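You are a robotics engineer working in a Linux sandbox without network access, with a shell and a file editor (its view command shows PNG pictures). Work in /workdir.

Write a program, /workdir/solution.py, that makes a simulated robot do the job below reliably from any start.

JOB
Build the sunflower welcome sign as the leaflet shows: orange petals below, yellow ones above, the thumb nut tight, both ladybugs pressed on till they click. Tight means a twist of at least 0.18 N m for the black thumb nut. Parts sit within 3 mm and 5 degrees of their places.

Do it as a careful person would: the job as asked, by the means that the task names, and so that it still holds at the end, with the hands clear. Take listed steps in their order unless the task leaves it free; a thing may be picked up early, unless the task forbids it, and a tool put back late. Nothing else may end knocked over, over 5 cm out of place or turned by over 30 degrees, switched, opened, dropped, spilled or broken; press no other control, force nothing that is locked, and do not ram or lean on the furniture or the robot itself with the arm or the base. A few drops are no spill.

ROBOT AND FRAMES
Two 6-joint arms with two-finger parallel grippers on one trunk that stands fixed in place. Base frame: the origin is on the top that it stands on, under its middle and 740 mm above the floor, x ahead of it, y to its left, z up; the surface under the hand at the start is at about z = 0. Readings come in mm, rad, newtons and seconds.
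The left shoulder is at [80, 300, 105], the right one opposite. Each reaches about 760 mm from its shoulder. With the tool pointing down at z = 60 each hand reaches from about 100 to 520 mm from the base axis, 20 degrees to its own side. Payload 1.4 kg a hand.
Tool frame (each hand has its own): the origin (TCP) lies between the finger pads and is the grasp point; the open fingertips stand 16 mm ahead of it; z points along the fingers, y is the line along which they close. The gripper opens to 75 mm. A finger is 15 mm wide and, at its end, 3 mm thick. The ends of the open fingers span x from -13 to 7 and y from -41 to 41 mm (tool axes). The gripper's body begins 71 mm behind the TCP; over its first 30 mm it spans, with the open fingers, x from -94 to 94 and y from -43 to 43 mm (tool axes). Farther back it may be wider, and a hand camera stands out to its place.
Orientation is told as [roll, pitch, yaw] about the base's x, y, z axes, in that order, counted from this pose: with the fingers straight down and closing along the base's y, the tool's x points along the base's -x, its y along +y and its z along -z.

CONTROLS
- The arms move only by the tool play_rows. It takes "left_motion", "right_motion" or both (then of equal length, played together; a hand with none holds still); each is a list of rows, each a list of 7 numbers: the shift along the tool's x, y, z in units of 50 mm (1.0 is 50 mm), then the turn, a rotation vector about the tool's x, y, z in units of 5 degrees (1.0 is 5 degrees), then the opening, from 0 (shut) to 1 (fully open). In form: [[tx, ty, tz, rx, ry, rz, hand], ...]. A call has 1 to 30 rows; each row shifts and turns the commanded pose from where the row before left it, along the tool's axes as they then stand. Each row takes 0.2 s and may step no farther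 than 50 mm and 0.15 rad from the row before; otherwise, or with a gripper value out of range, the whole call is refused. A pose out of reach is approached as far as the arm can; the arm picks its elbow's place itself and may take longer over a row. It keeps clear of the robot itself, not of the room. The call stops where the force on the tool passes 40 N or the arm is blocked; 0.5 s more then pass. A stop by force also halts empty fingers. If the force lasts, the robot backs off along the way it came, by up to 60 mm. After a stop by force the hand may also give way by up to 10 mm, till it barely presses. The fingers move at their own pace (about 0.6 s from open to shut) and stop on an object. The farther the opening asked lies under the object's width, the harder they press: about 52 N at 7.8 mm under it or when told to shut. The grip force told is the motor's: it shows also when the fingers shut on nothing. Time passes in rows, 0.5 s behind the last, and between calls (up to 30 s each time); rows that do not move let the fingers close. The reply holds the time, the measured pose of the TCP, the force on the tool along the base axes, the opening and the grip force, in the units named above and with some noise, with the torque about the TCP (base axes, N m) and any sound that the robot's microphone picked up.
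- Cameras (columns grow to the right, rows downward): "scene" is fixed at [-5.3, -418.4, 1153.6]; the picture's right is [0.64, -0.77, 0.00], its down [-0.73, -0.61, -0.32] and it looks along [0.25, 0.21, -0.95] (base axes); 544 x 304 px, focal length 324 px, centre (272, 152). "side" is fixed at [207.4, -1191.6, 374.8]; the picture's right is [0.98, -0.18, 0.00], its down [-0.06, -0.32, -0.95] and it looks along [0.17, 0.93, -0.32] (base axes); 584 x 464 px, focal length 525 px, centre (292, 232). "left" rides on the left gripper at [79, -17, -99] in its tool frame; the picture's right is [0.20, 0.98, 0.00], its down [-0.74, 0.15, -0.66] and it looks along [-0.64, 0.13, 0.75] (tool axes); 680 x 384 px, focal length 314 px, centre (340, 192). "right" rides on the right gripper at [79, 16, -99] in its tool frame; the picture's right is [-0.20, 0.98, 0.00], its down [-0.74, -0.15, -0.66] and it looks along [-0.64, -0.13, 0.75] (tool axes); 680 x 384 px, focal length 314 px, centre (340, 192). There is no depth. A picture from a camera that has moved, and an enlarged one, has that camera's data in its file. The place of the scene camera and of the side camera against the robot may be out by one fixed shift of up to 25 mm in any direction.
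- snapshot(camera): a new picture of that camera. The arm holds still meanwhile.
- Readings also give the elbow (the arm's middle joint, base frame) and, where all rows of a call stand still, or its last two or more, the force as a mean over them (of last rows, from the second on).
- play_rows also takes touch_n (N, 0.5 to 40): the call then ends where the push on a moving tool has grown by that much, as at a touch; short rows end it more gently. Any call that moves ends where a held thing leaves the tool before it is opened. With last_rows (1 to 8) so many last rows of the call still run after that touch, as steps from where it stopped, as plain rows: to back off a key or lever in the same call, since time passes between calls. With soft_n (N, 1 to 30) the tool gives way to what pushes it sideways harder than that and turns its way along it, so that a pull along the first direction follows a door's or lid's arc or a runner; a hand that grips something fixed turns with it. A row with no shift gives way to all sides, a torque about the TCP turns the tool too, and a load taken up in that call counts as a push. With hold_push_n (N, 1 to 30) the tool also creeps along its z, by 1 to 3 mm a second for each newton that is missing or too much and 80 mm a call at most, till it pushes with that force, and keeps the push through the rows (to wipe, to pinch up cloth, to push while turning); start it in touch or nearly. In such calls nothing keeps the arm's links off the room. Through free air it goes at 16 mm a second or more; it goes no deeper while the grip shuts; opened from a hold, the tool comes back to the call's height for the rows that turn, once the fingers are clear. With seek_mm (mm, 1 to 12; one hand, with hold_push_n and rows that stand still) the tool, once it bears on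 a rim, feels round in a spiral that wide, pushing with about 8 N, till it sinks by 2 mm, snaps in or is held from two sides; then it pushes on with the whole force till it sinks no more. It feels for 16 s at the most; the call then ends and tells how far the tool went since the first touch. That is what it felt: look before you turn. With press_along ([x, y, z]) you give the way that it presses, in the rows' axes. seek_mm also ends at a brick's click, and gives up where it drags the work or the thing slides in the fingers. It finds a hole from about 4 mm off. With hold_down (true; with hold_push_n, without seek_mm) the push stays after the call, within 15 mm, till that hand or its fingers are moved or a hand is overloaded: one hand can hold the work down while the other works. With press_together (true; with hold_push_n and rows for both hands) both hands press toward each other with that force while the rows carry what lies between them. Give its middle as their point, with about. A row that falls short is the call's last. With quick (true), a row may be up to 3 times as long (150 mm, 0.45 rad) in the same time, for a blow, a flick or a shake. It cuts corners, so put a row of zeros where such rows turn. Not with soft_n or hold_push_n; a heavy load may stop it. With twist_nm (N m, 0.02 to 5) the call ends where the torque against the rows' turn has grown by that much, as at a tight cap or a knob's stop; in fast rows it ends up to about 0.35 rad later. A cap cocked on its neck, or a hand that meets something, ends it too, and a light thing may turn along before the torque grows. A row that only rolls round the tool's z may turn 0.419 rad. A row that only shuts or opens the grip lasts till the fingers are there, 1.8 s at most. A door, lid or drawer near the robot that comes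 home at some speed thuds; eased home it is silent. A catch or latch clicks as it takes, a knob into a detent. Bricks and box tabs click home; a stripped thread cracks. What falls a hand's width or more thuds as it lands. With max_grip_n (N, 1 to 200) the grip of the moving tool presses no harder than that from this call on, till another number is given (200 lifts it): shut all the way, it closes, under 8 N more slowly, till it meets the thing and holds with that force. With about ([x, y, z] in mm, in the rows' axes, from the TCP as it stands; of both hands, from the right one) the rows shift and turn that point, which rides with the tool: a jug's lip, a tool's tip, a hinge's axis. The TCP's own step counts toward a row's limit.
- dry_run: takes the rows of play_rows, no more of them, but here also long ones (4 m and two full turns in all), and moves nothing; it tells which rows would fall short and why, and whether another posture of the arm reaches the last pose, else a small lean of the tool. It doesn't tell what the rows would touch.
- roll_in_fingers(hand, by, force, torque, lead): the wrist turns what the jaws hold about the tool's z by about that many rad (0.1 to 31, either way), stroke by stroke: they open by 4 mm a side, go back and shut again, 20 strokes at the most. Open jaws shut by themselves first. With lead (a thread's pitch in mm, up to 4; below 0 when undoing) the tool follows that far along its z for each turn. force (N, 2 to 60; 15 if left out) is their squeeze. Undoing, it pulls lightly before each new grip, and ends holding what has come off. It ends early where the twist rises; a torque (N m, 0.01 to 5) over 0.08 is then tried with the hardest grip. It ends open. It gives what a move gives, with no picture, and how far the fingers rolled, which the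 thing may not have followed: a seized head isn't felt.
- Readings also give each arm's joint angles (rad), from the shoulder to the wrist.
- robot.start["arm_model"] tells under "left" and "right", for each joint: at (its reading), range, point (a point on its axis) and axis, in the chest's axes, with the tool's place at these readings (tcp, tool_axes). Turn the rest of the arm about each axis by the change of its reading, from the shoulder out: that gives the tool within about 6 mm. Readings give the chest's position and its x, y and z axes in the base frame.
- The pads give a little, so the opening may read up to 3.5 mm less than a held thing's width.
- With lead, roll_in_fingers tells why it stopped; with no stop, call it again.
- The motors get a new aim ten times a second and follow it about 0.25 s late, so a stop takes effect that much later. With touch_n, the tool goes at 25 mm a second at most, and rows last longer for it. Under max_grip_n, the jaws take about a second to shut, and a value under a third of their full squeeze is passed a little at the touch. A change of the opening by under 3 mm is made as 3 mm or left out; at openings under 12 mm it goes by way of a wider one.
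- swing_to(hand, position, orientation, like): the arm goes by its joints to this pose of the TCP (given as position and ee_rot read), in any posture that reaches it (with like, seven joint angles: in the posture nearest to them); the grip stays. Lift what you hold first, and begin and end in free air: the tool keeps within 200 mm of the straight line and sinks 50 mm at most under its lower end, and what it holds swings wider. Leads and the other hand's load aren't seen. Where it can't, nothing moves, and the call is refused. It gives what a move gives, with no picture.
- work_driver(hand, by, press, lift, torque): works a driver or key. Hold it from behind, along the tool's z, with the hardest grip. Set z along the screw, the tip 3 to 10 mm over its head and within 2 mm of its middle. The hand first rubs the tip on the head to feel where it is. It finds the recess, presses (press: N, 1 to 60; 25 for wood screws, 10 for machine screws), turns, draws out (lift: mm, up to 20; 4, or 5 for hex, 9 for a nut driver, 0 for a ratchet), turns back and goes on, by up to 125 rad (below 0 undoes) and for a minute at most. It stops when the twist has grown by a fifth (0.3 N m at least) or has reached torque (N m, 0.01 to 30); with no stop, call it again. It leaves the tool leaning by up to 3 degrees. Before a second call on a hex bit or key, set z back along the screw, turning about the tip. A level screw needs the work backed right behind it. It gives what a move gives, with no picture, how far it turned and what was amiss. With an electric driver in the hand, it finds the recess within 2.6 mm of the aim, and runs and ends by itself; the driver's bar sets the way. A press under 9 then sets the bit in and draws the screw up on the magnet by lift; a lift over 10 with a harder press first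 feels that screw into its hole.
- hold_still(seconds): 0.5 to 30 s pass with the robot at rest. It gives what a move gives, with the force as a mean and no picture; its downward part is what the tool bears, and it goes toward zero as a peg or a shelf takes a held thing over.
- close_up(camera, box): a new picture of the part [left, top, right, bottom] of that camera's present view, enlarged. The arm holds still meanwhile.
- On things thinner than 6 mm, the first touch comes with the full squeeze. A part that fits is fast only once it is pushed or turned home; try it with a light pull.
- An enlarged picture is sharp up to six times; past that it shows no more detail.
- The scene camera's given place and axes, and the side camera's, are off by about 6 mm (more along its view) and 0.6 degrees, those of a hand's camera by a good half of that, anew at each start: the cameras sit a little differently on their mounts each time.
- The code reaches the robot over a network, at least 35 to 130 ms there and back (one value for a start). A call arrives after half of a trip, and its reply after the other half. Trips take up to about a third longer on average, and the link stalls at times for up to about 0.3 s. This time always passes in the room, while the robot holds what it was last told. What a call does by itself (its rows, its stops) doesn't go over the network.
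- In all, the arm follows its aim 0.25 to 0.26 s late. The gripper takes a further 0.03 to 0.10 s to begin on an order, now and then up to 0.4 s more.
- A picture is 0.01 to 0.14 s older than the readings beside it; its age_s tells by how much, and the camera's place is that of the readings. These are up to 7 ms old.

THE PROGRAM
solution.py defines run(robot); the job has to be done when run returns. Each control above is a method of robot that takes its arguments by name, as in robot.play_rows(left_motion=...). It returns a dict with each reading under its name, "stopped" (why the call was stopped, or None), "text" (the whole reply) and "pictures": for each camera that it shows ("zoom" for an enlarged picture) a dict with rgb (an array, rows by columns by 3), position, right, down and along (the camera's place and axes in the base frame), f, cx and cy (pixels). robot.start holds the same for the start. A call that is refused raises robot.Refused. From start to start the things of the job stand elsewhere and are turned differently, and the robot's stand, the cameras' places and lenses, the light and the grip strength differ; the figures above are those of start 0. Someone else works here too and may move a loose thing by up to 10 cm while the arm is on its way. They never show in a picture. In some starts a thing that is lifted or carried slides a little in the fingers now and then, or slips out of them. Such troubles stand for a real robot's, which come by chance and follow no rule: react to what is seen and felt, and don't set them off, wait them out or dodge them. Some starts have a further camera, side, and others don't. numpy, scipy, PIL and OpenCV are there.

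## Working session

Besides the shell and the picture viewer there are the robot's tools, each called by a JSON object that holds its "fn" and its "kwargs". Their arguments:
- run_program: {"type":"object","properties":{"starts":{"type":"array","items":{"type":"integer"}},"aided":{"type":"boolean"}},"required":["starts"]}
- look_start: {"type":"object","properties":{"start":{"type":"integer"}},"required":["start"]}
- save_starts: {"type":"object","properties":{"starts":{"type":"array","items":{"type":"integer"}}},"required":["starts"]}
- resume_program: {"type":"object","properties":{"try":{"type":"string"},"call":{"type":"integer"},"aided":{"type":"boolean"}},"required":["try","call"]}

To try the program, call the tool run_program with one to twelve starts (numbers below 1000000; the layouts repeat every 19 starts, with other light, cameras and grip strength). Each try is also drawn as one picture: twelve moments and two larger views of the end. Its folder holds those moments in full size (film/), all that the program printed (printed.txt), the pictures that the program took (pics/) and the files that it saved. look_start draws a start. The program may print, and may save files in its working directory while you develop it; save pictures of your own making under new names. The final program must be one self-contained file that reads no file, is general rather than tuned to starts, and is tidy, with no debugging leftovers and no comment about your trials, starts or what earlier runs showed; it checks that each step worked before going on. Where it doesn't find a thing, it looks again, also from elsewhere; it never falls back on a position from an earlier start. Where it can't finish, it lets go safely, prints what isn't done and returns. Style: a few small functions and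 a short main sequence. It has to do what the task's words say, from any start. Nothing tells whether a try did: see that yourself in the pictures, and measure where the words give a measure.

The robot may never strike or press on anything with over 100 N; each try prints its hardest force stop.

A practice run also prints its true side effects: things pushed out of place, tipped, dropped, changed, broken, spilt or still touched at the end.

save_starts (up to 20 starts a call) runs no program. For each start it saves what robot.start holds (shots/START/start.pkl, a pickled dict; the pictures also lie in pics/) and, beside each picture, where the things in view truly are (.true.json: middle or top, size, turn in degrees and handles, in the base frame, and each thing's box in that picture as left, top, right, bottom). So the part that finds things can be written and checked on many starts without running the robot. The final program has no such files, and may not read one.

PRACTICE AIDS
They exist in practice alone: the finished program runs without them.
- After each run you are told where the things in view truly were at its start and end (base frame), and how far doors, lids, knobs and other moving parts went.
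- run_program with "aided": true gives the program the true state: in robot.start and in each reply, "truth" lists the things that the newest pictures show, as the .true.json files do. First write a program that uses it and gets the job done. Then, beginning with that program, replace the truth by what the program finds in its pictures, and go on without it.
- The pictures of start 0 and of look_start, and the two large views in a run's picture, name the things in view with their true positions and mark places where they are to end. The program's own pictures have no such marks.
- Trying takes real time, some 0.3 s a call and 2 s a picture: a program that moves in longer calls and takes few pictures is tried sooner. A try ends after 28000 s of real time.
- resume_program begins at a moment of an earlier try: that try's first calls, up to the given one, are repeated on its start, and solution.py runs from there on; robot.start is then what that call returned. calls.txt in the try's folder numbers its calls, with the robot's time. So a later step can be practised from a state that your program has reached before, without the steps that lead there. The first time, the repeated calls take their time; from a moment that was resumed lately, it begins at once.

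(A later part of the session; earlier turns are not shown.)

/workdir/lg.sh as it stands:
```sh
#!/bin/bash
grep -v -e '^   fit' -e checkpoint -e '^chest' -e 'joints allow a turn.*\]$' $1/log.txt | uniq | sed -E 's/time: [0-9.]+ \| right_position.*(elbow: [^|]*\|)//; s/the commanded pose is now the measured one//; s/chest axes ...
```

```bash
cd /workdir; ./lg.sh runs/028_start0 170 | cut -c1-170 | sed -n '1,200p' | grep -v gripped
```

```text
start 0
 BEARINGS [1, 1, 6, 6, 2, 2, 1] [ 309. -262. 0. 0. 2.] [array([-2., 2.]), array([ 3., -17.])] 59.7
star plate right cost 2.2 [ 467. -491. -0. 0. 50.] r 449 grip [ 1. -0. 9. 16. 180.] open 46 t 59.7
 width 30.0 grip [ 2. 0. 11. 16. -180.]
 seat [ 252. -263. 16. 0. -88.] grip [ 2. -0. 11. 16. 180.] 0.92 t 94.0
 lined [ 0.5 -0.1 42.5 0.2 0. -0.2] 0.95 [-3. -2. 5. -5. -6. -6.]
 down True [ 0.6 0.2 0.8 -0.1 -0.5 0. ] [-0.8, -0.2, 2.4]
 sits 0.4 [-0.2 0. -0.1 0. -0.1 0.1] 0.97 1038
seed disc right cost 1.3 [ 285. -636. 0. 0. 0.] r 404 grip [ 0. 0. 13. 0. -150.] open 59 t 189.3
 width 46.9 grip [ 0. 0. 13. 0. -150.]
 seat [ 251. -264. 33. 0. -178.] grip [ -1. -1. 13. 1. -150.] 0.93 t 227.9
 lined [ 8.6 1.8 45.4 0.1 -0.2 0.1] 0.97 [ 4. -20. -20. 20. -0. 2.]
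 CIRCLE 75.4
 down False [10.7 4.3 42.2 0.9 -0.3 0.4] [-0.2, 1.7, 31.7]
 lined [ 8.7 3.1 45.5 0.4 -0.8 -0. ] 0.97 [ 3. -20. -20. 20. 16. -1.]
 CIRCLE 75.2
 down False [11. 4.1 42.1 0.8 -0.4 0.5] [0.6, 1.5, 31.8]
Trying again: the seed disc does not go down
 seat [ 251. -265. 33. 0. -148.] grip [ -1. -1. 13. 4. -150.] 0.97 t 316.8
 lined [ 8.7 -1.6 45.5 0.1 -0.8 -0.1] 0.97 [ 8. -20. -20. 20. 14. 7.]
 CIRCLE 76.2
 STOP 353.8 stopped in row 16 (right hand): the force on the tool passed its limit at 40 N (the readings are from after the stop); tool [ 248. -268. 81. 3. 61.] q [ 0.37 
Trying again: stopped in row 16 (right hand): the force on the tool passed its limit at 40 N (the readings are from after the stop); 
 seat [ 252. -265. 33. 0. 122.] grip [ -1. -1. 13. 4. -150.] 0.97 t 357.9
 lined [-0. 1. 23.1 0.2 -0.1 0.1] 0.98 [ 1. -0. 5. -4. 3. -2.]
 down True [-0.6 -0.4 0.5 -0.2 -0. -0. ] [-0.8, 0.9, 0.8]
 sits 0.9 [-0. -0.1 0.8 -0. -0. 0.1] 0.95 473
thumb nut right cost 1.2 [ 195. -519. 0. 0. 0.] r 257 grip [ 0. 0. 3. 0. -150.] open 43 t 398.2
Trying again: the thumb nut is not where it was
 SEARCH thumb nut 414.8
thumb nut right cost 1.3 [ 195. -520. -0. 0. -0.] r 258 grip [ 0. 0. 3. 0. -150.] open 43 t 424.0
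Trying again: the thumb nut is not where it was
 SEARCH thumb nut 447.9
thumb nut right cost 1.5 [ 195. -520. -0. 0. -0.] r 258 grip [ 0. 0. 3. 0. -150.] open 43 t 456.2
Trying again: the thumb nut is not where it was
 SEARCH thumb nut 480.6
thumb nut right cost 1.9 [ 194. -520. 0. 0. -0.] r 258 grip [ 0. 0. 3. 0. -60.] open 43 t 489.3
 width 30.4 grip [ -0. 0. 4. 0. -60.]
 seat [ 250. -266. 72. 0. 152.] grip [ 1. -1. 2. 0. -60.] 0.73 t 525.2
 lined [ 0.7 0. 10.6 -0.2 -0.1 -0.1] 0.82 [-2. 1. 4. 0. -2. -6.]
 CIRCLE 77.9
 down True [ 0.2 1.2 -0.7 0.7 0.1 0.4] [2.6, 1.6, 2.5]
 sits 1.8 [-0.1 1.2 1.1 -0.2 0.3 -0. ] 0.85 205
circle 42 [ 0.42 -0.36 2.28 1.2 1.59 -1.88] [-0.04 -0.35 2.27 1.2 1.58 1.76]
 board moved [-0.5 0.5 0.1] nut [ 0.2 -0.9 7.2 0.6 -0.7] 0.83
 stroke 0 3.6 False 600.6 tip [ 1.96 -0.18 68.9 ] J6 1.732 lag [ -1. -18. 7. 4. -6. 35.] F [0.9, 0.2, 0.7] T [-0.11, -0.22, 0.07] w 31.4 14.0
 board moved [ 0.8 0.4 -0.2] nut [ 0.4 -0.4 6.2 -1. -0. ] 0.88
 stroke 1 7.2 False 636.4 tip [ 3.24 -1.45 68.34] J6 1.719 lag [ 4. -27. 7. 11. -9. 52.] F [2.1, 1.1, 0.0] T [-0.11, -0.01, 0.05] w 30.7 12.8
 board moved [ 2.1 0.1 -0.2] nut [ 0.4 -0.6 5.8 -0.9 -0.9] 0.78
 stroke 2 10.9 False 672.1 tip [ 3.7 -0.3 67.94] J6 1.736 lag [ -2. -27. 7. 12. -8. 37.] F [2.0, 0.9, 0.2] T [-0.08, -0.06, 0.05] w 31.0 13.3
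 board moved [ 2.9 0.6 -0.7] nut [ 0.6 -0.5 4.9 0.3 -0. ] 0.79
 stroke 3 14.5 False 707.4 tip [ 1.43 -1.72 70.1 ] J6 1.743 lag [ -1. -18. 16. -10. -17. 36.] F [0.1, 0.0, 0.8] T [-0.12, -0.29, 0.07] w 31.0 13.0
 board moved [0.7 0.5 0.1] nut [ 0.6 -0.4 4.2 0.9 0.6] 0.77
 stroke 4 18.1 False 742.7 tip [ 1.6 -1.29 68.41] J6 1.73 lag [ -1. -23. 11. 2. -11. 47.] F [2.1, 1.2, 0.0] T [-0.12, 0.06, 0.08] w 31.4 10.4
 board moved [ 0.6 0.6 -0.2] nut [ 0.8 -1.1 4.3 -0.7 0.9] 0.69
 stroke 5 21.7 False 778.0 tip [ 2.56 -1.41 68.91] J6 1.728 lag [ 2. -30. 16. 3. -12. 51.] F [0.6, 0.5, 0.1] T [-0.03, -0.2, 0.07] w 30.7 12.3
 board moved [ 1.2 -0.5 -0.4] nut [ 0.7 -1.2 4. -0.4 1.9] 0.7
 stroke 6 25.4 False 812.4 tip [ 3.82 0.1 68.96] J6 1.732 lag [ -4. -28. 16. 7. -7. 45.] F [1.5, 1.0, -0.5] T [-0.12, -0.12, 0.1] w 30.4 12.3
 board moved [ 2.2 0.6 -0.4] nut [ 0.6 -0.6 2.5 0.2 -0.3] 0.7
 stroke 7 29.0 False 849.1 tip [ 5.18 -0.26 68.22] J6 1.736 lag [ -1. -31. 16. 13. -8. 47.] F [1.8, 2.1, -0.1] T [-0.14, -0.18, 0.04] w 31.0 13.7
 board moved [ 3.4 0.9 -0.8] nut [ 0.8 -0.6 1.9 -0.3 -0.9] 0.66
 stroke 8 32.6 False 884.8 tip [ 3.34 1.73 68.61] J6 1.743 lag [ -4. -31. 16. 9. -5. 44.] F [1.8, 0.5, -0.4] T [-0.09, -0.2, 0.07] w 31.4 10.8
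 board moved [ 1.8 1.7 -0.5] nut [ 1.1 -1.5 2.4 0.5 1.1] 0.6
 STOP 913.2 stopped in row 12 (right hand): the torque grew by the amount asked; tool [ 267. -255. 68. 1. 75.] q [ 0.39 -0.12 2.1 1.13 1.59 -0.93] F [1.1, 1.5, 0.6] e
NUT TEST Setback('stopped in row 12 (right hand): the torque grew by the amount asked; ')
leaf right cost 3.0 [ 29. -455. 0. 0. -7.] r 158 grip [-5. 0. 2. 0. 0.] open 57.5 t 915.7
 width 45.9 grip [-5. 0. 2. 0. -0.]
 seat [ 431. -330. 16. 0. -19.] grip [-5. -0. 2. 0. -1.] 0.96 t 943.2
 lined [ 0.2 -1. 26.2 0.2 -0. -0. ] 0.95 [-1. -1. 6. -1. 0. -0.]
 CIRCLE 27.6
 down False [ 1. 0. 11.7 0.3 -0.5 0.4] [0.7, -0.6, 4.3]
 lined [ 0.7 0.2 23.8 0.2 -0.2 0.1] 0.95 [ 1. 4. -1. 2. -0. -1.]
 down True [-1.7 1.2 1.9 0.1 -0.1 0.2] [-0.5, -0.6, 1.0]
 sits 2.1 [-1.2 0.7 0.9 -0.1 0.6 0.1] 0.96 392
leaf right cost 5.8 [ 533. -609. 0. 0. 73.] r 564 grip [-18. -0. 7. 25. 7.] open 57.5 t 1066.1
 UNSETTLED [ 1.61 -3.65 6.46]
 UNSETTLED [ 0.17 -3.13 9.71]
Trying again: the fingers did not get the leaf
leaf right cost 7.0 [ 534. -610. -0. 0. 73.] r 566 grip [ -15. -0. 6. 45. -177.] open 57.5 t 1115.3
 width 46.5 grip [ -15. -0. 7. 45. -177.]
 ferry [292. -67. 0. 0. 143.] grip [ -14. -1. 7. 45. -177.] 0.91 t 1149.4
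TIME UP
139.814311733 [array([ 1., -10.]), array([ 4., -18.])]
```

```bash
cd /workdir; ./lg.sh runs/028_start18 170 | grep -v gripped; ./lg.sh runs/028_start4 170 | grep -v -e gripped
```

```text
start 18
 BEARINGS [1, 1, 6, 6, 2, 2, 1] [ 341. -305. -0. 0. 180.] [array([ 2., -9.]), array([ -1., -14.])] 58.5
star plate right cost 2.4 [ 392. -559. 0. 0. 18.] r 421 grip [ 1. 1. 9. 16. -150.] open 46 t 58.5
 width 34.6 grip [ 1. 0. 10. 16. -150.]
 seat [ 396. -306. 16. 0. 30.] grip [ -0. -0. 10. 16. -150.] 0.89 t 117.8
 lined [-0. -0.2 43.4 -0. -0.1 0.1] 0.95 [ 0. 5. 5. -4. 0. -0.]
 down True [ 1.2 -0.1 0.4 -0.2 -0.3 0. ] [0.0, -0.4, -0.3]
 sits 0.6 [-0.3 -0.1 0.3 -0.1 -0.2 0. ] 0.76 991
seed disc right cost 0.9 [ 194. -528. 0. 0. -0.] r 264 grip [ 0. 0. 13. 0. -150.] open 59 t 188.0
 width 45.8 grip [ -0. -0. 13. 0. -150.]
 seat [ 395. -306. 33. 0. -120.] grip [ -1. -0. 14. 0. -150.] 0.85 t 218.9
 lined [-0.6 -0.3 23.5 -0.2 -0. 0.2] 0.94 [ 2. 9. 1. -4. 3. 2.]
 down True [-0.4 1.1 1. 0.4 0.3 0. ] [-0.4, -0.1, 0.9]
 sits 2.1 [-0.4 -0.2 1.4 0.4 -0.4 -0. ] 0.82 497
thumb nut right cost 6.9 [ 567. -655. 0. 0. 0.] r 619 grip [ 2. -1. 6. 39. -30.] open 43 t 263.1
 width 30.6 grip [ 3. -2. 8. 39. -30.]
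 seat [ 395. -306. 72. 0. 30.] grip [ 3. -2. 8. 39. -30.] 0.86 t 316.3
 lined [ 0.5 -0. 10.2 -0.3 -0.1 -0.1] 0.86 [ 0. 3. 2. 4. 0. -1.]
 down True [-1.5 0.7 -0.5 0.1 0.1 -0.1] [-0.5, -0.1, 0.6]
 sits 1.2 [-0.8 0.5 -0.1 0.6 0.1 0. ] 0.91 179
circle 41 [ 0.12 0.19 1.78 1.16 1.56 -1.91] [-0.13 0.2 1.77 1.17 1.57 1.83]
 board moved [0.3 0.3 0.1] nut [-1. 0.5 7.2 -2.5 -0.2] 0.79
 stroke 0 3.7 False 421.8 tip [ 0.03 -2.04 66.92] J6 1.808 lag [ 5. -27. 8. -6. 1. 37.] F [2.7, -0.8, -0.1] T [-0.02, -0.07, 0.06] w 30.7 51.7
 board moved [ 0.9 -0.1 0.1] nut [-1. 0.2 6.3 -1.3 0.1] 0.87
 stroke 1 7.4 False 460.1 tip [-0.12 -1.11 68.9 ] J6 1.804 lag [ 6. -27. 18. -15. -4. 39.] F [2.1, 0.5, 0.6] T [-0.11, -0.03, 0.05] w 30.7 51.9
 board moved [ 0.6 0.3 -0.1] nut [-1.4 0.8 6. 0.3 2. ] 0.86
 stroke 2 11.1 False 493.8 tip [-0.1 -1.64 67.47] J6 1.798 lag [ 5. -30. 16. -11. -5. 48.] F [2.6, 1.1, -0.3] T [-0.18, -0.09, 0.05] w 30.2 51.3
 board moved [0.8 0.1 0.1] nut [-1.2 0.5 5. -0.6 2.7] 0.76
 stroke 3 14.9 False 530.6 tip [-0.02 -0.81 68.7 ] J6 1.804 lag [ 10. -22. 9. -8. -4. 45.] F [1.0, -0.3, 0.5] T [-0.18, -0.06, 0.07] w 30.8 52.3
 board moved [ 0.6 0.4 -0. ] nut [-1.1 1.1 4.9 0.5 0.6] 0.87
 stroke 4 18.6 False 565.5 tip [-0.3 -2.08 66.9 ] J6 1.797 lag [ 12. -27. 5. -1. 2. 54.] F [2.9, 0.9, -0.1] T [-0.21, -0.17, 0.04] w 30.4 51.3
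 board moved [ 0.4 -0.1 -0. ] nut [-0.7 1.5 4.6 1.3 -0.7] 0.79
 stroke 5 22.3 False 601.6 tip [-0.3 -1.54 69.42] J6 1.798 lag [ 15. -22. 13. -13. 0. 54.] F [1.9, 0.3, 1.8] T [-0.18, 0.0, 0.05] w 30.3 51.5
 board moved [ 0.7 -0.2 0.1] nut [-0.8 0.8 3.3 0.2 0.1] 0.73
 stroke 6 26.0 False 636.8 tip [-0.3 -0.79 70.12] J6 1.798 lag [ 21. -22. 14. -15. 2. 58.] F [1.3, 0.2, 0.9] T [-0.15, -0.01, 0.07] w 30.7 52.0
 board moved [ 0.4 0. -0. ] nut [-1. 1. 2.8 -2.3 -1.2] 0.72
 stroke 7 29.7 False 672.8 tip [ 0. -0.36 69.05] J6 1.801 lag [ 24. -20. 11. -12. 1. 59.] F [3.4, 1.4, 2.5] T [-0.24, 0.43, 0.09] w 29.9 52.0
 board moved [ 0.4 0.2 -0. ] nut [-0.7 1.2 2.4 0.1 -0.3] 0.65
 stroke 8 33.4 False 709.2 tip [ 0.03 -0.32 68.44] J6 1.788 lag [ 28. -20. 6. -10. 7. 76.] F [-0.2, 0.1, 0.6] T [-0.21, -0.49, 0.08] w 30.7 52.0
 board moved [ 0.7 0.1 -0.1] nut [-1.1 1.4 2.2 0.7 1. ] 0.71
 STOP 738.5 stopped in row 17 (right hand): the torque grew by the amount asked; tool [ 390. -308. 68. 0. 24.] q [ 0.04 0.4 1.51 1.22 1.58 -0.43] F [0.5, 0.4, -0.3] e
NUT TEST Setback('stopped in row 17 (right hand): the torque grew by the amount asked; ')
leaf right cost 4.3 [ 198. -734. 0. 0. -24.] r 455 grip [-4. 0. 3. 11. 0.] open 57.5 t 741.1
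 width 46.0 grip [-4. 0. 4. 11. -0.]
 ferry [ 215. -467. 0. 0. 28.] grip [-4. 0. 2. 12. 0.] 0.94 t 781.1
leaf right cost 1.2 [ 215. -467. 0. 0. 28.] r 227 grip [ -4. -0. 3. 9. 180.] open 57.5 t 810.3
 width 46.0 grip [ -5. 0. 2. 8. 180.]
 seat [ 222. -377. 16. 0. -162.] grip [ -4. -1. 3. 7. 179.] 0.77 t 839.1
 lined [ 0. 0.4 23. -0.4 0.4 -0.3] 0.98 [-1. 3. 0. 1. -0. -1.]
 CIRCLE 26.5
 down False [ 1.2 1.1 10.4 0.6 -0.3 0.7] [0.9, 1.2, 7.5]
 lined [-0.7 -0.8 22.2 -0.3 0.2 0. ] 0.96 [-0. 6. -1. -0. -2. -1.]
 CIRCLE 26.6
 down False [ 1.2 0.2 10.6 0.5 0.1 0.3] [0.9, 1.3, 6.7]
Trying again: the leaf does not go down
 seat [ 221. -378. 16. 0. -162.] grip [ -5. -0. 2. 9. 180.] 0.96 t 907.0
 lined [-0.2 -0. 22.8 -0.3 0.3 -0. ] 0.96 [-2. 7. -3. 3. -2. -1.]
 CIRCLE 26.7
 down False [ 0.7 0.5 10.5 0.8 -0.2 0.9] [0.5, 0.4, 7.2]
 lined [ 0.6 -1. 22.7 -0.2 0.2 0.1] 0.95 [ 0. 5. -1. 1. -2. -2.]
 CIRCLE 26.8
 down False [ 1.5 0.4 10.6 0.6 -0.2 0.5] [-0.7, 0.9, 6.8]
Trying again: the leaf does not go down
 seat [ 221. -377. 16. 0. -162.] grip [ -5. 0. 2. 9. 180.] 0.97 t 967.5
 lined [-0.8 -0.6 22.5 -0.2 0.5 0. ] 0.96 [ 1. 5. -1. 2. -4. 1.]
 down True [-0. 0.3 0.9 0.2 0.1 0. ] [-0.5, 0.2, 0.9]
 sits 3.1 [-0.7 0.3 -0.5 -0.8 -2.3 0.9] 0.97 395
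leaf right cost 3.2 [ 333. -769. 0. 0. 44.] r 542 grip [-8. -0. 6. 18. 5.] open 57.5 t 1003.8
 width 46.3 grip [-8. 0. 7. 19. 5.]
 ferry [ 187. -466. 0. 0. 178.] grip [-7. -0. 7. 18. 5.] 0.94 t 1037.3
leaf right cost 1.7 [ 187. -466. 0. 0. 178.] r 209 grip [ -4. -0. 3. 9. 180.] open 57.5 t 1070.1
 width 46.0 grip [ -4. 0. 3. 9. 180.]
 seat [ 222. -238. 16. 0. 162.] grip [ -5. -0. 3. 9. 180.] 0.93 t 1098.6
 lined [-0.3 0.5 23.6 -0.1 -0.4 0.3] 0.89 [ 2. 2. -0. 3. 0. 2.]
 down True [ 0.2 -0.7 1.4 -0.4 0. 0. ] [0.1, 0.0, 1.7]
 sits 2.9 [-0.6 0. -0.2 -0.6 -2.5 0.6] 0.96 393
ladybug right cost 2.7 [ 542. -482. 0. 0. 0.] r 515 grip [-0. -1. 3. 16. 90.] open 34 t 1133.9
 width 21.4 grip [-0. -1. 5. 16. 90.]
TIME UP
146.060331114 [array([ 1., -20.]), array([ -4., -16.])]
start 4
 BEARINGS [1, 1, 7, 6, 2, 2, 1] [ 308. -312. -0. 0. -89.] [array([1., 4.]), array([ 9., -3.])] 68.4
star plate right cost 2.8 [ 457. -623. 0. 0. 2.] r 511 grip [ 1. 1. 9. 16. -150.] open 46 t 245.9
 width 34.8 grip [ 1. 1. 9. 16. -150.]
 seat [ 307. -256. 16. 0. 61.] grip [ 0. 0. 10. 16. -150.] 0.91 t 274.0
 lined [-0.1 -0.2 42.4 -0.1 0.1 -0.1] 0.96 [ 1. 6. -2. 2. 3. 1.]
 down True [ 0.4 -0.5 -0.1 -0. -0.2 0.1] [0.7, 0.0, 0.7]
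 sits 0.9 [ 0.4 -0.3 0.6 -0.2 -0.2 0.2] 0.85 966
seed disc right cost 0.9 [ 270. -596. 0. 0. 0.] r 363 grip [ 0. 0. 13. 0. -150.] open 59 t 313.0
 width 47.0 grip [ 0. 0. 14. 0. -150.]
 seat [ 306. -256. 33. 0. -89.] grip [ -1. -1. 13. 1. -150.] 0.91 t 344.0
 lined [ 3.1 -4.2 34.1 -0.5 -0.9 0.3] 0.95 [ 10. -20. -20. 20. 20. 14.]
 CIRCLE 64.9
 down False [ 2. -1.9 32.5 0.8 -0.1 0.6] [-4.8, 1.5, 20.4]
 lined [-0.1 0. 18.5 -0.8 0.3 -0. ] 0.94 [ 5. 6. -9. 2. 13. 2.]
 down True [-1.2 0.3 1.1 0.3 0.4 0.1] [0.0, 0.0, 2.5]
 sits 2.2 [ 0.5 0.1 1.6 0.1 -0.5 -0. ] 0.95 492
thumb nut right cost 1.0 [ 118. -692. 0. 0. 0.] r 396 grip [ 0. 0. 3. 0. 180.] open 43 t 440.3
 width 30.7 grip [ 1. -0. 3. 0. -180.]
 seat [ 308. -256. 72. 0. -89.] grip [ 1. -0. 2. 1. -180.] 0.83 t 478.6
 lined [-0.6 0. 10.2 0.1 -0.4 0.1] 0.79 [ 4. 5. -1. 1. -0. 3.]
 down True [ 0.2 -0.3 1. 0.1 -0. -0.1] [-0.7, 0.7, 2.1]
 sits 1.3 [ 0.7 0.4 0.8 0.3 -0.5 0. ] 0.83 189
circle 42 [ 0.34 -0.13 2.11 1.14 1.59 -1.93] [ 0. -0.12 2.1 1.14 1.59 1.83]
 board moved [ 0.1 -0.5 0. ] nut [0.7 1.4 7.7 0.6 0.9] 0.83
 stroke 0 3.7 False 553.1 tip [-3.12 -0.79 68.08] J6 1.81 lag [ 0. -24. 12. 25. 8. 35.] F [2.5, 1.1, 0.1] T [-0.1, -0.14, 0.03] w 31.1 13.7
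 board moved [-0.3 -0.5 0.1] nut [ 0.5 0.9 6.7 -1. 0.3] 0.77
 stroke 1 7.5 False 588.8 tip [-2.65 -0.27 68.87] J6 1.816 lag [ 2. -25. 17. 20. 6. 32.] F [1.9, 1.7, 0.7] T [-0.07, -0.16, 0.04] w 31.4 13.3
 board moved [ 0. -0.4 0. ] nut [ 0.6 1.3 6. 1.5 -0. ] 0.71
 stroke 2 11.2 False 625.0 tip [-1.67 -0.38 68.57] J6 1.816 lag [ 4. -24. 17. 19. -0. 33.] F [1.9, 1.2, 0.5] T [-0.07, -0.13, 0.02] w 31.4 13.0
 board moved [ 0.5 -0.2 -0.1] nut [-0.1 1.2 4.5 -0.5 2.1] 0.81
 stroke 3 15.0 False 661.3 tip [-2.22 -0.88 67.23] J6 1.806 lag [ 13. -27. 16. 17. 10. 46.] F [2.1, 1.3, -0.1] T [-0.06, -0.19, 0.07] w 30.7 12.4
 board moved [-0. -0.2 0.1] nut [0.1 0.9 3.9 0.1 0.5] 0.81
 stroke 4 18.7 False 699.1 tip [-1.42 -0.13 68.64] J6 1.802 lag [ 18. -22. 17. 16. 7. 51.] F [2.1, 1.6, -0.6] T [-0.15, -0.17, 0.03] w 30.7 13.5
 board moved [ 0.2 -0.5 -0.1] nut [0.5 1.6 4.1 1.6 0.2] 0.8
 stroke 5 22.4 False 734.2 tip [-2.82 0.05 68.56] J6 1.81 lag [ 16. -17. 13. 21. 11. 46.] F [1.8, 1.4, 0.6] T [-0.13, -0.09, 0.08] w 31.1 10.9
 board moved [ 0.2 -0.2 0.1] nut [0.1 1.4 3.1 0.8 0.9] 0.77
 stroke 6 26.2 False 770.4 tip [-2.04 -0.79 67.85] J6 1.809 lag [ 18. -19. 9. 21. 6. 49.] F [1.9, 0.5, -0.2] T [-0.07, -0.19, 0.03] w 31.4 12.8
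 board moved [ 0.1 -0.5 0. ] nut [ 0.6 1.3 2.8 -1. 0.4] 0.71
 stroke 7 29.9 False 807.9 tip [-1.43 -0.22 67.97] J6 1.817 lag [ 21. -19. 9. 18. 7. 41.] F [1.9, 0.3, -0.8] T [-0.1, -0.12, 0.02] w 31.1 12.3
 board moved [ 0.1 -0.6 0. ] nut [ 0.8 1.5 2.5 -0.2 -0.6] 0.64
 stroke 8 33.6 False 844.3 tip [-2.42 0.4 69.47] J6 1.806 lag [ 21. -18. 13. 19. 13. 52.] F [2.1, 0.6, 0.7] T [-0.06, -0.21, 0.05] w 30.7 11.9
 board moved [-0. -0.1 0. ] nut [ 0.8 1.5 1.8 -2.1 0.9] 0.55
 STOP 872.8 stopped in row 9 (right hand): the torque grew by the amount asked; tool [ 305. -258. 71. 0. 84.] q [ 0.34 -0.01 1.99 1.14 1.59 -1.13] F [-0.4, 0.8, 1.6] e
NUT TEST Setback('stopped in row 9 (right hand): the torque grew by the amount asked; ')
leaf right cost 1.4 [ 251. -741. 0. 0. -104.] r 480 grip [-4. 0. 3. 11. 0.] open 57.5 t 875.8
 width 45.9 grip [-4. -0. 2. 11. 0.]
 seat [ 237. -425. 16. 0. -107.] grip [-5. -0. 3. 11. 1.] 0.94 t 911.2
 lined [ 0.5 0.6 22.5 -0.1 0.1 -0. ] 0.88 [-0. 6. 2. -2. -0. -0.]
 down True [-0.5 -0.1 -0. 0. 0. 0.3] [-0.2, 0.0, 2.5]
 sits 0.8 [-0.4 0.5 0.1 0.1 -0.2 0.1] 0.83 343
leaf right cost 3.4 [ 381. -796. -0. 0. -5.] r 590 grip [-1. -0. 5. 44. -6.] open 57.5 t 945.1
 width 46.2 grip [-1. -0. 6. 44. -6.]
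 ferry [ 207. -564. 0. 0. -38.] grip [-2. -1. 5. 44. -6.] 0.89 t 976.7
leaf right cost 1.0 [ 207. -564. 0. 0. -38.] r 302 grip [-5. 0. 2. 0. 0.] open 57.5 t 1003.4
 width 45.9 grip [-5. -0. 2. 0. 0.]
 seat [ 378. -421. 16. 0. -71.] grip [-4. -0. 2. 1. -0.] 0.91 t 1031.4
 lined [ 1. 0.5 24.7 0.1 -0.2 -0.1] 0.85 [ 1. 7. 1. 0. 1. -2.]
 CIRCLE 22.7
 down True [ 0. 0.1 1.1 0. 0.3 -0. ] [1.7, 0.2, 1.4]
 sits 1.5 [-0.5 0.4 0.9 -0.3 0.2 -0.3] 0.83 372
ladybug right cost 0.9 [ 461. -453. -0. 0. 0.] r 429 grip [ 0. 0. 2. 0. -120.] open 34 t 1071.1
 width 21.1 grip [ -0. -0. 3. 0. -120.]
Trying again: the board is not where it was
 BEARINGS [0, 0, 6, 6, 0, 1, 0] [ 307. -314. -0. 0. -89.] [array([ 5., -7.]), array([ 8., -4.])] 1119.2
 seat [ 240. -426. 27. 0. -179.] grip [ 0. -0. 4. 1. -120.] 0.93 t 1119.2
 lined [-0.1 0.6 12.3 0. 0.2 -0.1] 0.83 [-2. 5. 2. -1. -2. -3.]
 PRESS 14 {'seek_mm': 3} False 1159.9
 PRESS 20 {} False 1165.7
 click False [-1. 6. 5.3 4.2 2.5 -0.2] [-0.3, 0.6, 5.4]
 lined [ 0.4 -0.3 13.6 0.2 0. -0.1] 0.89 [2. 2. 3. 1. 1. 3.]
 PRESS 14 {'seek_mm': 3} False 1201.1
 PRESS 20 {} False 1207.3
 click False [-0.2 1.3 5.2 3.1 2.2 0.3] [0.0, 2.2, 6.0]
Trying again: the ladybug does not go down
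TIME UP
117.096881758 [array([ 5., -8.]), array([ 8., -4.])]
```

```bash
cd /workdir; for s in 12 5 9 2 7; do ./lg.sh runs/028_start$s 130 | grep -v -e '^ width' -e '^ down True' -e '^ lined' | sed -E 's/ grip \[[^]]*\]//; s/(sits [0-9.]+) \[[^]]*\]/\1/; s/ open 56//; s/ petal//' | tr '\n' '|' | sed 's/|\([oys][ret][ala]\)/\n\1/g'; echo; done
```

```text
start 12| BEARINGS [1, 1, 6, 6, 2, 2, 1] [ 276. -274. -0. 0. -91.] [array([-6., -3.]), array([ 6., -22.])] 65.7
orange right cost 0.8 [223. -16. -0. 0. 80.] r 327 t 65.7| seat [ 276. -288. 16. 0. -91.] 0.81 t 127.4| sits 1.2 0.86 395
orange right cost 1.1 [ 455. -132. -0. 0. 102.] r 429 t 199.1| seat [ 216. -183. 16. 0. 150.] 0.85 t 232.5| sits 0.6 0.86 409
orange left cost 3.2 [486. 291. 0. 0. 157.] r 426 t 263.5| seat [ 277. -149. 16. 0. 89.] 0.98 t 299.6| sits 1.0 0.93 366
orange left cost 3.4 [325. 285. 0. 0. -18.] r 265 t 339.7| ferry [135. 103. 0. 0. -18.] 0.98 t 371.3
orange right cost 1.0 [135. 103. 0. 0. -18.] r 410 t 400.8| seat [ 336. -255. 16. 0. -31.] 0.87 t 435.6| sits 1.4 0.86 399
orange left cost 3.5 [ 121. -12. 0. 0. -154.] r 317 t 467.5| ferry [107. 106. 0. 0. 160.] 0.94 t 503.0
orange right cost 1.0 [107. 106. 0. 0. 160.] r 409 t 531.1| seat [ 338. -186. 16. 0. 29.] 0.93 t 571.5| sits 1.2 0.91 408
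orange right cost 6.2 [461. -25. -0. 0. 174.] r 486 t 605.2| ferry [ 159. -508. 0. 0. -148.] 0.92 t 637.6
orange right cost 2.4 [ 159. -508. 0. 0. -148.] r 229 t 669.4| seat [ 215. -255. 16. 0. -151.] 0.96 t 693.9| sits 1.1 1.0 396
star plate right cost 0.9 [ 342. -547. 0. 0. 57.] r 374 open 46 t 730.0| seat [ 276. -222. 27. 0. -61.] 0.87 t 759.5| sits 0.8 0.75 1090
yellow right cost 0.9 [351. -28. -0. 0. 126.] r 398 t 799.7| seat [ 245. -164. 33. 0. 119.] 0.92 t 827.5| sits 0.9 0.91 384
yellow right cost 2.8 [393. 103. 0. 0. 13.] r 522 t 870.5| seat [ 309. -277. 33. 0. -60.] 0.97 t 902.7| CIRCLE 40.8| sits 2.2 0.95 279
yellow left cost 3.5 [354. 189. 0. 0. -7.] r 314 t 952.2| ferry [151. -63. 0. 0. 24.] 0.96 t 984.3
yellow right cost 0.8 [151. -63. 0. 0. 24.] r 254 t 1012.6| seat [ 310. -165. 33. 0. 59.] 0.93 t 1047.3| sits 1.0 0.87 373
yellow right cost 1.0 [240. 50. 0. 0. -18.] r 393 t 1076.5| seat [ 341. -222. 33. 0. -1.] 0.92 t 1104.7| sits 1.0 0.93 376
yellow left cost 5.9 [548. 60. 0. 0. 157.] r 543 t 1135.7|TIME UP|138.82083445 [array([ 1., -13.]), array([ 4., -12.])]|
start 5| BEARINGS [1, 1, 6, 6, 2, 2, 1] [ 297. -323. -0. 0. -87.] [array([ -0., -12.]), array([ 0., -19.])] 69.1
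orange right cost 0.8 [284. -11. -0. 0. 4.] r 365 t 69.1| seat [ 298. -337. 16. 0. -87.] 0.98 t 103.5| sits 1.0 0.89 404
orange right cost 1.4 [431. -89. -0. 0. -11.] r 427 t 136.9| seat [ 290. -197. 16. 0. 93.] 0.94 t 162.3| sits 0.7 0.96 327
orange right cost 2.9 [473. -7. 0. 0. -12.] r 506 t 195.3| seat [ 357. -298. 16. 0. -27.] 0.97 t 232.0| sits 0.6 0.95 259
orange left cost 3.9 [ 113. 32. -0. 0. -137.] r 273 t 267.5| ferry [203. 14. 0. 0. 11.] 0.95 t 305.2|Trying again: the robot is in its own way| ferry [136. 70. 0. 0. 112.] 0.94 t 305.2
orange right cost 1.0 [136. 70. 0. 0. 112.] r 377 t 347.7| seat [ 353. -229. 16. 0. 33.] 0.84 t 382.4| sits 1.2 0.95 412
orange right cost 4.0 [ 519. -247. 0. 0. -137.] r 462 t 415.2| seat [ 231. -236. 16. 0. 153.] 0.95 t 442.8| sits 0.4 0.94 399
orange left cost 4.2 [611. 33. -0. 0. 119.] r 611 t 478.2| ferry [207. 20. 0. 0. 142.] 0.93 t 521.9
orange right cost 1.5 [207. 20. 0. 0. 142.] r 352 t 551.4| seat [ 235. -305. 16. 0. -146.] 0.96 t 586.1| sits 1.1 0.97 428
star plate right cost 1.4 [ 409. -596. -0. 0. 1.] r 457 open 46 t 616.9| seat [ 293. -267. 27. 0. 63.] 0.87 t 651.1| sits 0.8 0.91 1045
yellow right cost 1.7 [ 262. 123. -0. 0. -169.] r 469 t 689.1| seat [ 265. -325. 33. 0. -117.] 0.99 t 719.6| CIRCLE 42.0| down False [-0.9 2.2 8.8 0.4 0.4 0.6] [-0.2, -0.5, 5.7]| sits 0.8 0.94 372
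yellow right cost 1.9 [377. 65. 0. 0. 0.] r 483 t 782.8| seat [ 332. -320. 33. 0. -54.] 0.98 t 816.6| sits 1.1 0.86 349
yellow left cost 3.4 [418. 271. 0. 0. 178.] r 359 t 848.3| ferry [132. -12. 0. 0. 87.] 0.94 t 882.0
yellow right cost 0.7 [132. -12. 0. 0. 87.] r 296 t 911.7| seat [ 256. -214. 33. 0. 125.] 0.89 t 947.5| sits 1.0 0.97 371
yellow left cost 3.5 [ 390. 169. 0. 0. -173.] r 355 t 977.1| ferry [ 153. -112. 0. 0. -1.] 0.97 t 1015.2
yellow right cost 0.8 [ 153. -112. 0. 0. -1.] r 209 t 1047.1| seat [ 322. -208. 33. 0. 64.] 0.97 t 1085.8| sits 1.4 0.98 379
yellow left cost 4.1 [494. 152. 0. 0. 59.] r 458 t 1116.7|TIME UP|142.291493164 [array([ -1., -17.]), array([ -0., -16.])]|
start 9| BEARINGS [1, 0, 6, 6, 2, 2, 1] [ 331. -227. -0. 0. -87.] [array([ 5., -1.]), array([ 22., -14.])] 71.9
orange right cost 0.9 [253. 69. -0. 0. -10.] r 415 t 71.9| seat [ 269. -207. 16. 0. -147.] 0.95 t 109.3| sits 1.0 0.98 420
orange right cost 1.5 [367. 4. -0. 0. -1.] r 432 t 140.5| seat [ 332. -238. 16. 0. -87.] 0.97 t 165.6| sits 1.7 0.97 316
orange right cost 2.2 [493. -64. 0. 0. -89.] r 492 t 195.6| seat [ 266. -137. 16. 0. 153.] 0.89 t 229.6| sits 6.5 0.97 398|Trying again: the orange may not sit right| HUNT36 orange [ 265. -136. 16. 6. 153.] -> [ 266. -136. 16. 0. 153.] 0.93 698 300.3| sits 1.6 0.93 398
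orange right cost 3.0 [366. 93. 0. 0. 0.] r 498 t 300.3| seat [325. -99. 16. 0. 93.] 0.97 t 341.7| sits 1.7 1.0 254
orange left cost 4.8 [232. 325. 0. 0. 73.] r 173 t 380.2| ferry [216. 60. 0. 0. 18.] 0.84 t 414.8
orange right cost 1.1 [216. 60. 0. 0. 18.] r 392 t 443.0| seat [ 390. -200. 16. 0. -27.] 0.94 t 476.3| sits 1.4 0.94 401
orange left cost 5.1 [567. 223. -0. 0. 2.] r 512 t 512.7| ferry [184. 81. 0. 0. -33.] 0.99 t 554.9
orange right cost 1.1 [184. 81. 0. 0. -33.] r 400 t 584.1|Trying again: the orange is not where it was
orange right cost 1.1 [255. 38. 0. 0. -31.] r 390 t 602.6| seat [ 386. -130. 16. 0. 33.] 0.95 t 626.3| sits 0.8 0.96 405
star plate right cost 1.1 [ 410. -515. 0. 0. 2.] r 410 open 46 t 655.4| seat [ 328. -169. 27. 0. 63.] 0.92 t 682.7| sits 0.7 0.92 1119
yellow right cost 0.9 [139. 15. -0. 0. 72.] r 324 t 732.5| seat [ 292. -114. 33. 0. 123.] 0.97 t 760.0| sits 1.7 0.91 376
yellow right cost 1.4 [ 106. 156. 0. 0. -147.] r 457 t 789.1| STOP 808.3 None tool [110. 154. 9. 11. 34.] q [1.42 0.75 1.16 1.08 1.71 0.87] F [0.9, -5.1, -1.3] out of reach, approached as far|Trying again: the arm fell short
yellow right cost 2.8 [ 108. 153. 0. 0. -146.] r 455 t 811.9| STOP 823.9 None tool [110. 153. 7. 22. 34.] q [1.49 0.62 1.39 0.86 1.87 0.9 ] F [-0.1, -2.6, -0.9] out of reach, approached as fa|Trying again: the arm fell short
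yellow left cost 4.5 [352. 360. -0. 0. -85.] r 298 t 827.5|Trying again: the yellow is not where it was
yellow left cost 5.2 [222. 172. 0. 0. 156.] r 206 t 848.3| ferry [135. 43. 0. 0. 117.] 0.97 t 878.2
yellow right cost 2.8 [135. 43. 0. 0. 117.] r 351 t 906.0| seat [ 363. -222. 33. 0. -57.] 0.92 t 942.3| CIRCLE 41.7| sits 2.2 0.81 380
yellow left cost 3.4 [357. 344. -0. 0. -53.] r 300 t 986.6| STOP 1019.6 stopped in row 9 (left hand): the held thing left the tool; tool [352. 355. 25. 0. -52.] q [-0.04 0.24 1.89 0.93 1.56|Trying again: stopped in row 9 (left hand): the held thing left the tool; | HUNT88 yellow [356. 352. 22. 0. -52.] -> [353. 353. 0. 1. -53.] 0.76 667 1034.9| sits 552.1 0.76 387
yellow left cost 3.5 [353. 353. 0. 1. -53.] r 298 t 1034.9| ferry [137. -40. 0. 0. -81.] 0.96 t 1067.0
yellow right cost 0.8 [137. -40. 0. 0. -81.] r 271 t 1095.7| UNSETTLED [ 5.06 0.15 -1.77]| UNSETTLED [ 4.92 -1.11 -0.35]|Trying again: the fingers did not get the yellow
yellow right cost 2.1 [137. -39. -0. 0. -81.] r 272 t 1151.4|Trying again: the yellow is not where it was|TIME UP|155.433113335 [array([ 1., -17.]), array([ 5., -19.])]|
start 2| BEARINGS [1, 1, 6, 6, 2, 2, 1] [ 338. -323. -0. 0. -90.] [array([ 1., -4.]), array([ 6., -10.])] 64.6
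orange right cost 0.7 [206. -53. -0. 0. -84.] r 286 t 64.6| seat [ 277. -301. 16. 0. -150.] 0.9 t 100.2| sits 1.3 0.96 400
orange right cost 1.3 [392. -91. 0. 0. 174.] r 392 t 133.7| seat [ 277. -231. 16. 0. 150.] 0.97 t 159.7| sits 0.6 0.95 387
orange right cost 1.5 [415. -4. 0. 0. 5.] r 462 t 190.0| seat [ 337. -335. 16. 0. -90.] 0.98 t 220.2| CIRCLE 25.9| down False [-1. 2.3 9.6 0.8 0.4 0.5] [-1.0, -0.3, 4.2]| sits 1.5 0.95 314
orange right cost 1.8 [ 524. -352. 0. 0. -114.] r 466 t 296.7|Trying again: the orange is not where it was
orange right cost 1.8 [ 514. -187. 0. 0. -91.] r 468 t 307.9| seat [ 337. -195. 16. 0. 90.] 0.83 t 332.7| sits 4.0 0.92 392
orange right cost 3.5 [ 509. -451. 0. 0. -116.] r 473 t 368.9| seat [ 396. -301. 16. 0. -30.] 0.9 t 402.1| CIRCLE 23.6| sits 1.8 0.99 398
orange right cost 5.7 [ 602. 13. -0. 0. -105.] r 625 open 74 t 446.0| ferry [180. -37. 0. 0. -40.] 0.99 t 482.7
orange right cost 1.0 [180. -37. 0. 0. -40.] r 288 t 512.8| seat [ 397. -231. 16. 0. 30.] 0.92 t 546.0| CIRCLE 26.0| sits 0.7 0.98 390
star plate right cost 1.3 [ 330. -596. -0. 0. -0.] r 400 open 46 t 583.1| seat [ 337. -267. 27. 0. 60.] 0.82 t 610.8| sits 1.2 0.87 1059
yellow right cost 0.9 [250. 67. -0. 0. -10.] r 412 t 659.2| seat [ 272. -266. 33. 0. 180.] 0.95 t 687.4| sits 2.0 0.96 374
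yellow right cost 2.1 [155. 183. 0. 0. 19.] r 492 t 721.9| DRY right hand would fall short: row 12 (row 12: the arm would meet the robot's body; short by 4.0 mm and 0.0 rad; no clear postu|Trying again: the robot is in its own way
yellow right cost 2.2 [386. 61. -0. 0. -0.] r 486 t 725.1| seat [ 303. -210. 33. 0. 121.] 0.97 t 752.9| sits 2.1 0.94 322
yellow right cost 2.2 [155. 183. 0. 0. 19.] r 492 t 790.4| DRY right hand would fall short: row 12 (row 12: the arm would meet the robot's body; short by 7.0 mm and 0.017 rad; no clear pos|Trying again: the robot is in its own way
yellow right cost 2.2 [340. 133. 0. 0. -3.] r 515 t 793.8| UNSETTLED [-2.58 -3.49 -3.09]| UNSETTLED [-2.26 -3.25 -1.36]| seat [ 308. -324. 33. 0. -117.] 0.93 t 839.8| CIRCLE 41.3| down False [-0.2 2.1 8.1 0.5 -0.1 0.8] [0.1, -1.0, 3.1]| sits 0.9 0.93 376
yellow right cost 2.9 [155. 183. 0. 0. 19.] r 492 t 906.7| STOP 931.5 None tool [148. 185. 6. 22. 19.] q [1.44 0.82 1.05 1.11 1.91 1.11] F [-0.6, -4.9, -1.1] out of reach, approached as fa|Trying again: the arm fell short
yellow left cost 3.6 [ 412. 226. 0. 0. -136.] r 359 t 935.2| ferry [125. 31. 0. 0. 114.] 0.96 t 972.6
yellow right cost 1.0 [125. 31. 0. 0. 114.] r 337 t 1001.2| seat [ 372. -321. 33. 0. -56.] 0.91 t 1040.3| CIRCLE 42.0| down False [0.7 1.6 8.6 0.9 0.4 0.2] [1.1, 0.0, 4.7]| CIRCLE 41.7| down False [1.1 2.6 8.3 0.5 0.3 0.2] [2.0, -0.7, 5.1]|Trying again: the yellow does not go down| seat [ 365. -207. 33. 0. 64.] 0.95 t 1111.7| sits 0.9 0.91 360|TIME UP|136.958142672 [array([ -3., -21.]), array([ 2., -12.])]|
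start 7| BEARINGS [1, 1, 6, 6, 2, 2, 1] [ 322. -219. -0. 0. -92.] [array([ 1., -12.]), array([ 20., -18.])] 62.2
orange right cost 1.3 [213. 77. -0. 0. -97.] r 406 t 62.2| seat [ 262. -195. 16. 0. -152.] 0.96 t 96.8| sits 0.4 0.95 382
orange right cost 1.5 [339. 37. 0. 0. 2.] r 437 t 145.3| seat [ 385. -199. 16. 0. -32.] 0.98 t 204.9| sits 0.9 0.95 353
orange right cost 1.6 [ 512. -192. -0. 0. 66.] r 464 t 236.7| seat [328. -92. 16. 0. 88.] 0.98 t 267.1| sits 0.8 0.95 334
orange left cost 2.1 [ 262. 302. 0. 0. -127.] r 201 t 303.8| ferry [104. 63. 0. 0. 130.] 0.96 t 338.5
orange right cost 0.9 [104. 63. 0. 0. 130.] r 366 t 369.7| seat [ 322. -231. 16. 0. -92.] 0.85 t 411.9| sits 1.4 0.88 410
orange right cost 3.0 [379. 125. 0. 0. 31.] r 531 t 449.0| seat [ 386. -127. 16. 0. 28.] 0.97 t 483.2| CIRCLE 22.5| sits 0.7 0.98 257|
```

```bash
cd /workdir; grep -n -A3 'thumb nut right cost 1.2' runs/028_start0/log.txt | cut -c1-220; grep -n -B3 -A2 'ladybug is not where' runs/028_start10/log.txt | cut -c1-200 | head -8; grep -n -B3 -A1 'board is not where' runs/028_start4/log.txt | cut -c1-200; grep -n -A12 'seat \[ 240' runs/028_start4/log.txt | cut -c1-200; grep -n -B1 -A4 'seat \[ 324' runs/028_start10/log.txt | cut -c1-200
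```

```text
75:thumb nut right cost 1.2 [ 195. -519.    0.    0.    0.] r 257 grip [   0.    0.    3.    0. -150.] open 43 t 398.2
76-   fit40 [ 1.1 -2.  -0.2  0.1  0.1  0. ] [-1.2 -0.9 -0.   0.   0.   0.1] bo0.96/224 th0.44/203
77-Trying again: the thumb nut is not where it was
78-== checkpoint 148
163-    sits 1.1 [-0.7 -0.1 -0.2 -1.2  0.6 -0. ] 1.0 150
164-== checkpoint 342
165-   fit67 [0. 0. 0. 0. 0. 0.] [0. 0. 0. 0. 0. 0.] 
166:Trying again: the ladybug is not where it was
167-== checkpoint 348
168-  SEARCH ladybug 1066.0
--
172-   fit71 [ 0.1  0.   0.  -0.  -0.   0.1] [-0.1 -0.  -0.   0.  -0.   0.2] or0.72/168 or0.86/158 or0.93/164 or0.84/165 or1.00/169 or1.00/175 ye0.98/151 ye0.94/157 ye0.87/157 ye0.75/143 ye0.95/162 ye
147-    width 21.1 grip [  -0.   -0.    3.    0. -120.]
148-== checkpoint 650
149-   fit61 [ 0.3  0.1  0.1  0.1 -0.   0. ] [-0.  -0.2  0.   0.  -0.  -0. ] bo0.34/545 le0.61/294 le0.56/424 la0.64/122
150:Trying again: the board is not where it was
151-== checkpoint 651
157:  seat [ 240. -426.   27.    0. -179.] grip [   0.   -0.    4.    1. -120.] 0.93 t 1119.2
158-   fit66 [-0.2 -0.9  0.2  0.2  0.  -0.2] [ 0.2 -0.3  0.  -0.   0.  -0.2] bo0.92/918 st0.92/53 se0.56/42 le0.95/315 le0.99/239 la0.78/122
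159-   fit67 [ 0.1 -0.5  0.2  0.2 -0.  -0. ] [-0.1 -0.1  0.  -0.   0.  -0. ] bo0.97/914 st0.69/42 se0.91/21 le0.93/345 le1.00/229 la0.83/122
160-    lined [-0.1  0.6 12.3  0.   0.2 -0.1] 0.83 [-2.  5.  2. -1. -2. -3.]
161-    PRESS 14 {'seek_mm': 3} False 1159.9
162-    PRESS 20 {} False 1165.7
163-    click False [-1.   6.   5.3  4.2  2.5 -0.2] [-0.3, 0.6, 5.4]
164-   fit68 [ 0.  -0.   0.4  0.1 -0.   0. ] [-0.1  0.   0.  -0.  -0.   0.1] bo0.94/917 st0.96/53 se0.44/42 le0.98/311 le1.00/235 la0.85/122
165-   fit69 [-0.1 -0.   0.1  0.1 -0.  -0. ] [ 0.1  0.   0.  -0.   0.  -0. ] bo0.93/913 st0.77/47 se0.78/27 le0.93/345 le0.99/233 la0.89/122
166-    lined [ 0.4 -0.3 13.6  0.2  0.  -0.1] 0.89 [2. 2. 3. 1. 1. 3.]
167-    PRESS 14 {'seek_mm': 3} False 1201.1
168-    PRESS 20 {} False 1207.3
169-    click False [-0.2  1.3  5.2  3.1  2.2  0.3] [0.0, 2.2, 6.0]
36-   fit21 [-0.   0.   0.2  0.   0.  -0. ] [-0. -0.  0.  0.  0. -0.] se0.99/586 th1.00/145
37:  seat [ 324. -267.   33.    0.   -0.] grip [  0.  -1.  12.   0. -90.] 0.99 t 170.3
38-   fit22 [-0.6  0.5 -0.4 -0.2 -0.3  0.1] [-0.3 -0.4 -0.  -0.   0.   0. ] bo0.99/711 st1.00/72 se0.95/587
39-   fit23 [-0.8  0.  -1.  -0.1 -0.2  0.1] [-0.3 -0.  -0.  -0.   0.   0.1] bo0.98/698 st0.95/69 se0.94/587
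40-   fit24 [-0.3 -0.  -0.9 -0.1 -0.1  0.1] [-0.1  0.  -0.  -0.   0.   0. ] bo1.00/682 st0.97/60 se0.98/587
41-   fit25 [-0.2  0.1  0.1 -0.  -0.1  0. ] [-0.1 -0.   0.  -0.   0.   0. ] bo0.99/582 st1.00/99 se0.97/587
```

```bash
cd /workdir; python - <<'E'
import cv2,numpy as np
f=['028_start0/f040','028_start10/f067','028_start4/f061','028_start4/f067']
ims=[cv2.imread(f'runs/{x}.jpg') for x in f]
cv2.imwrite('tmp/m.png',np.vstack([np.hstack(ims[:2]),np.hstack(ims[2:])]))
E
```

```text
(no output)
```

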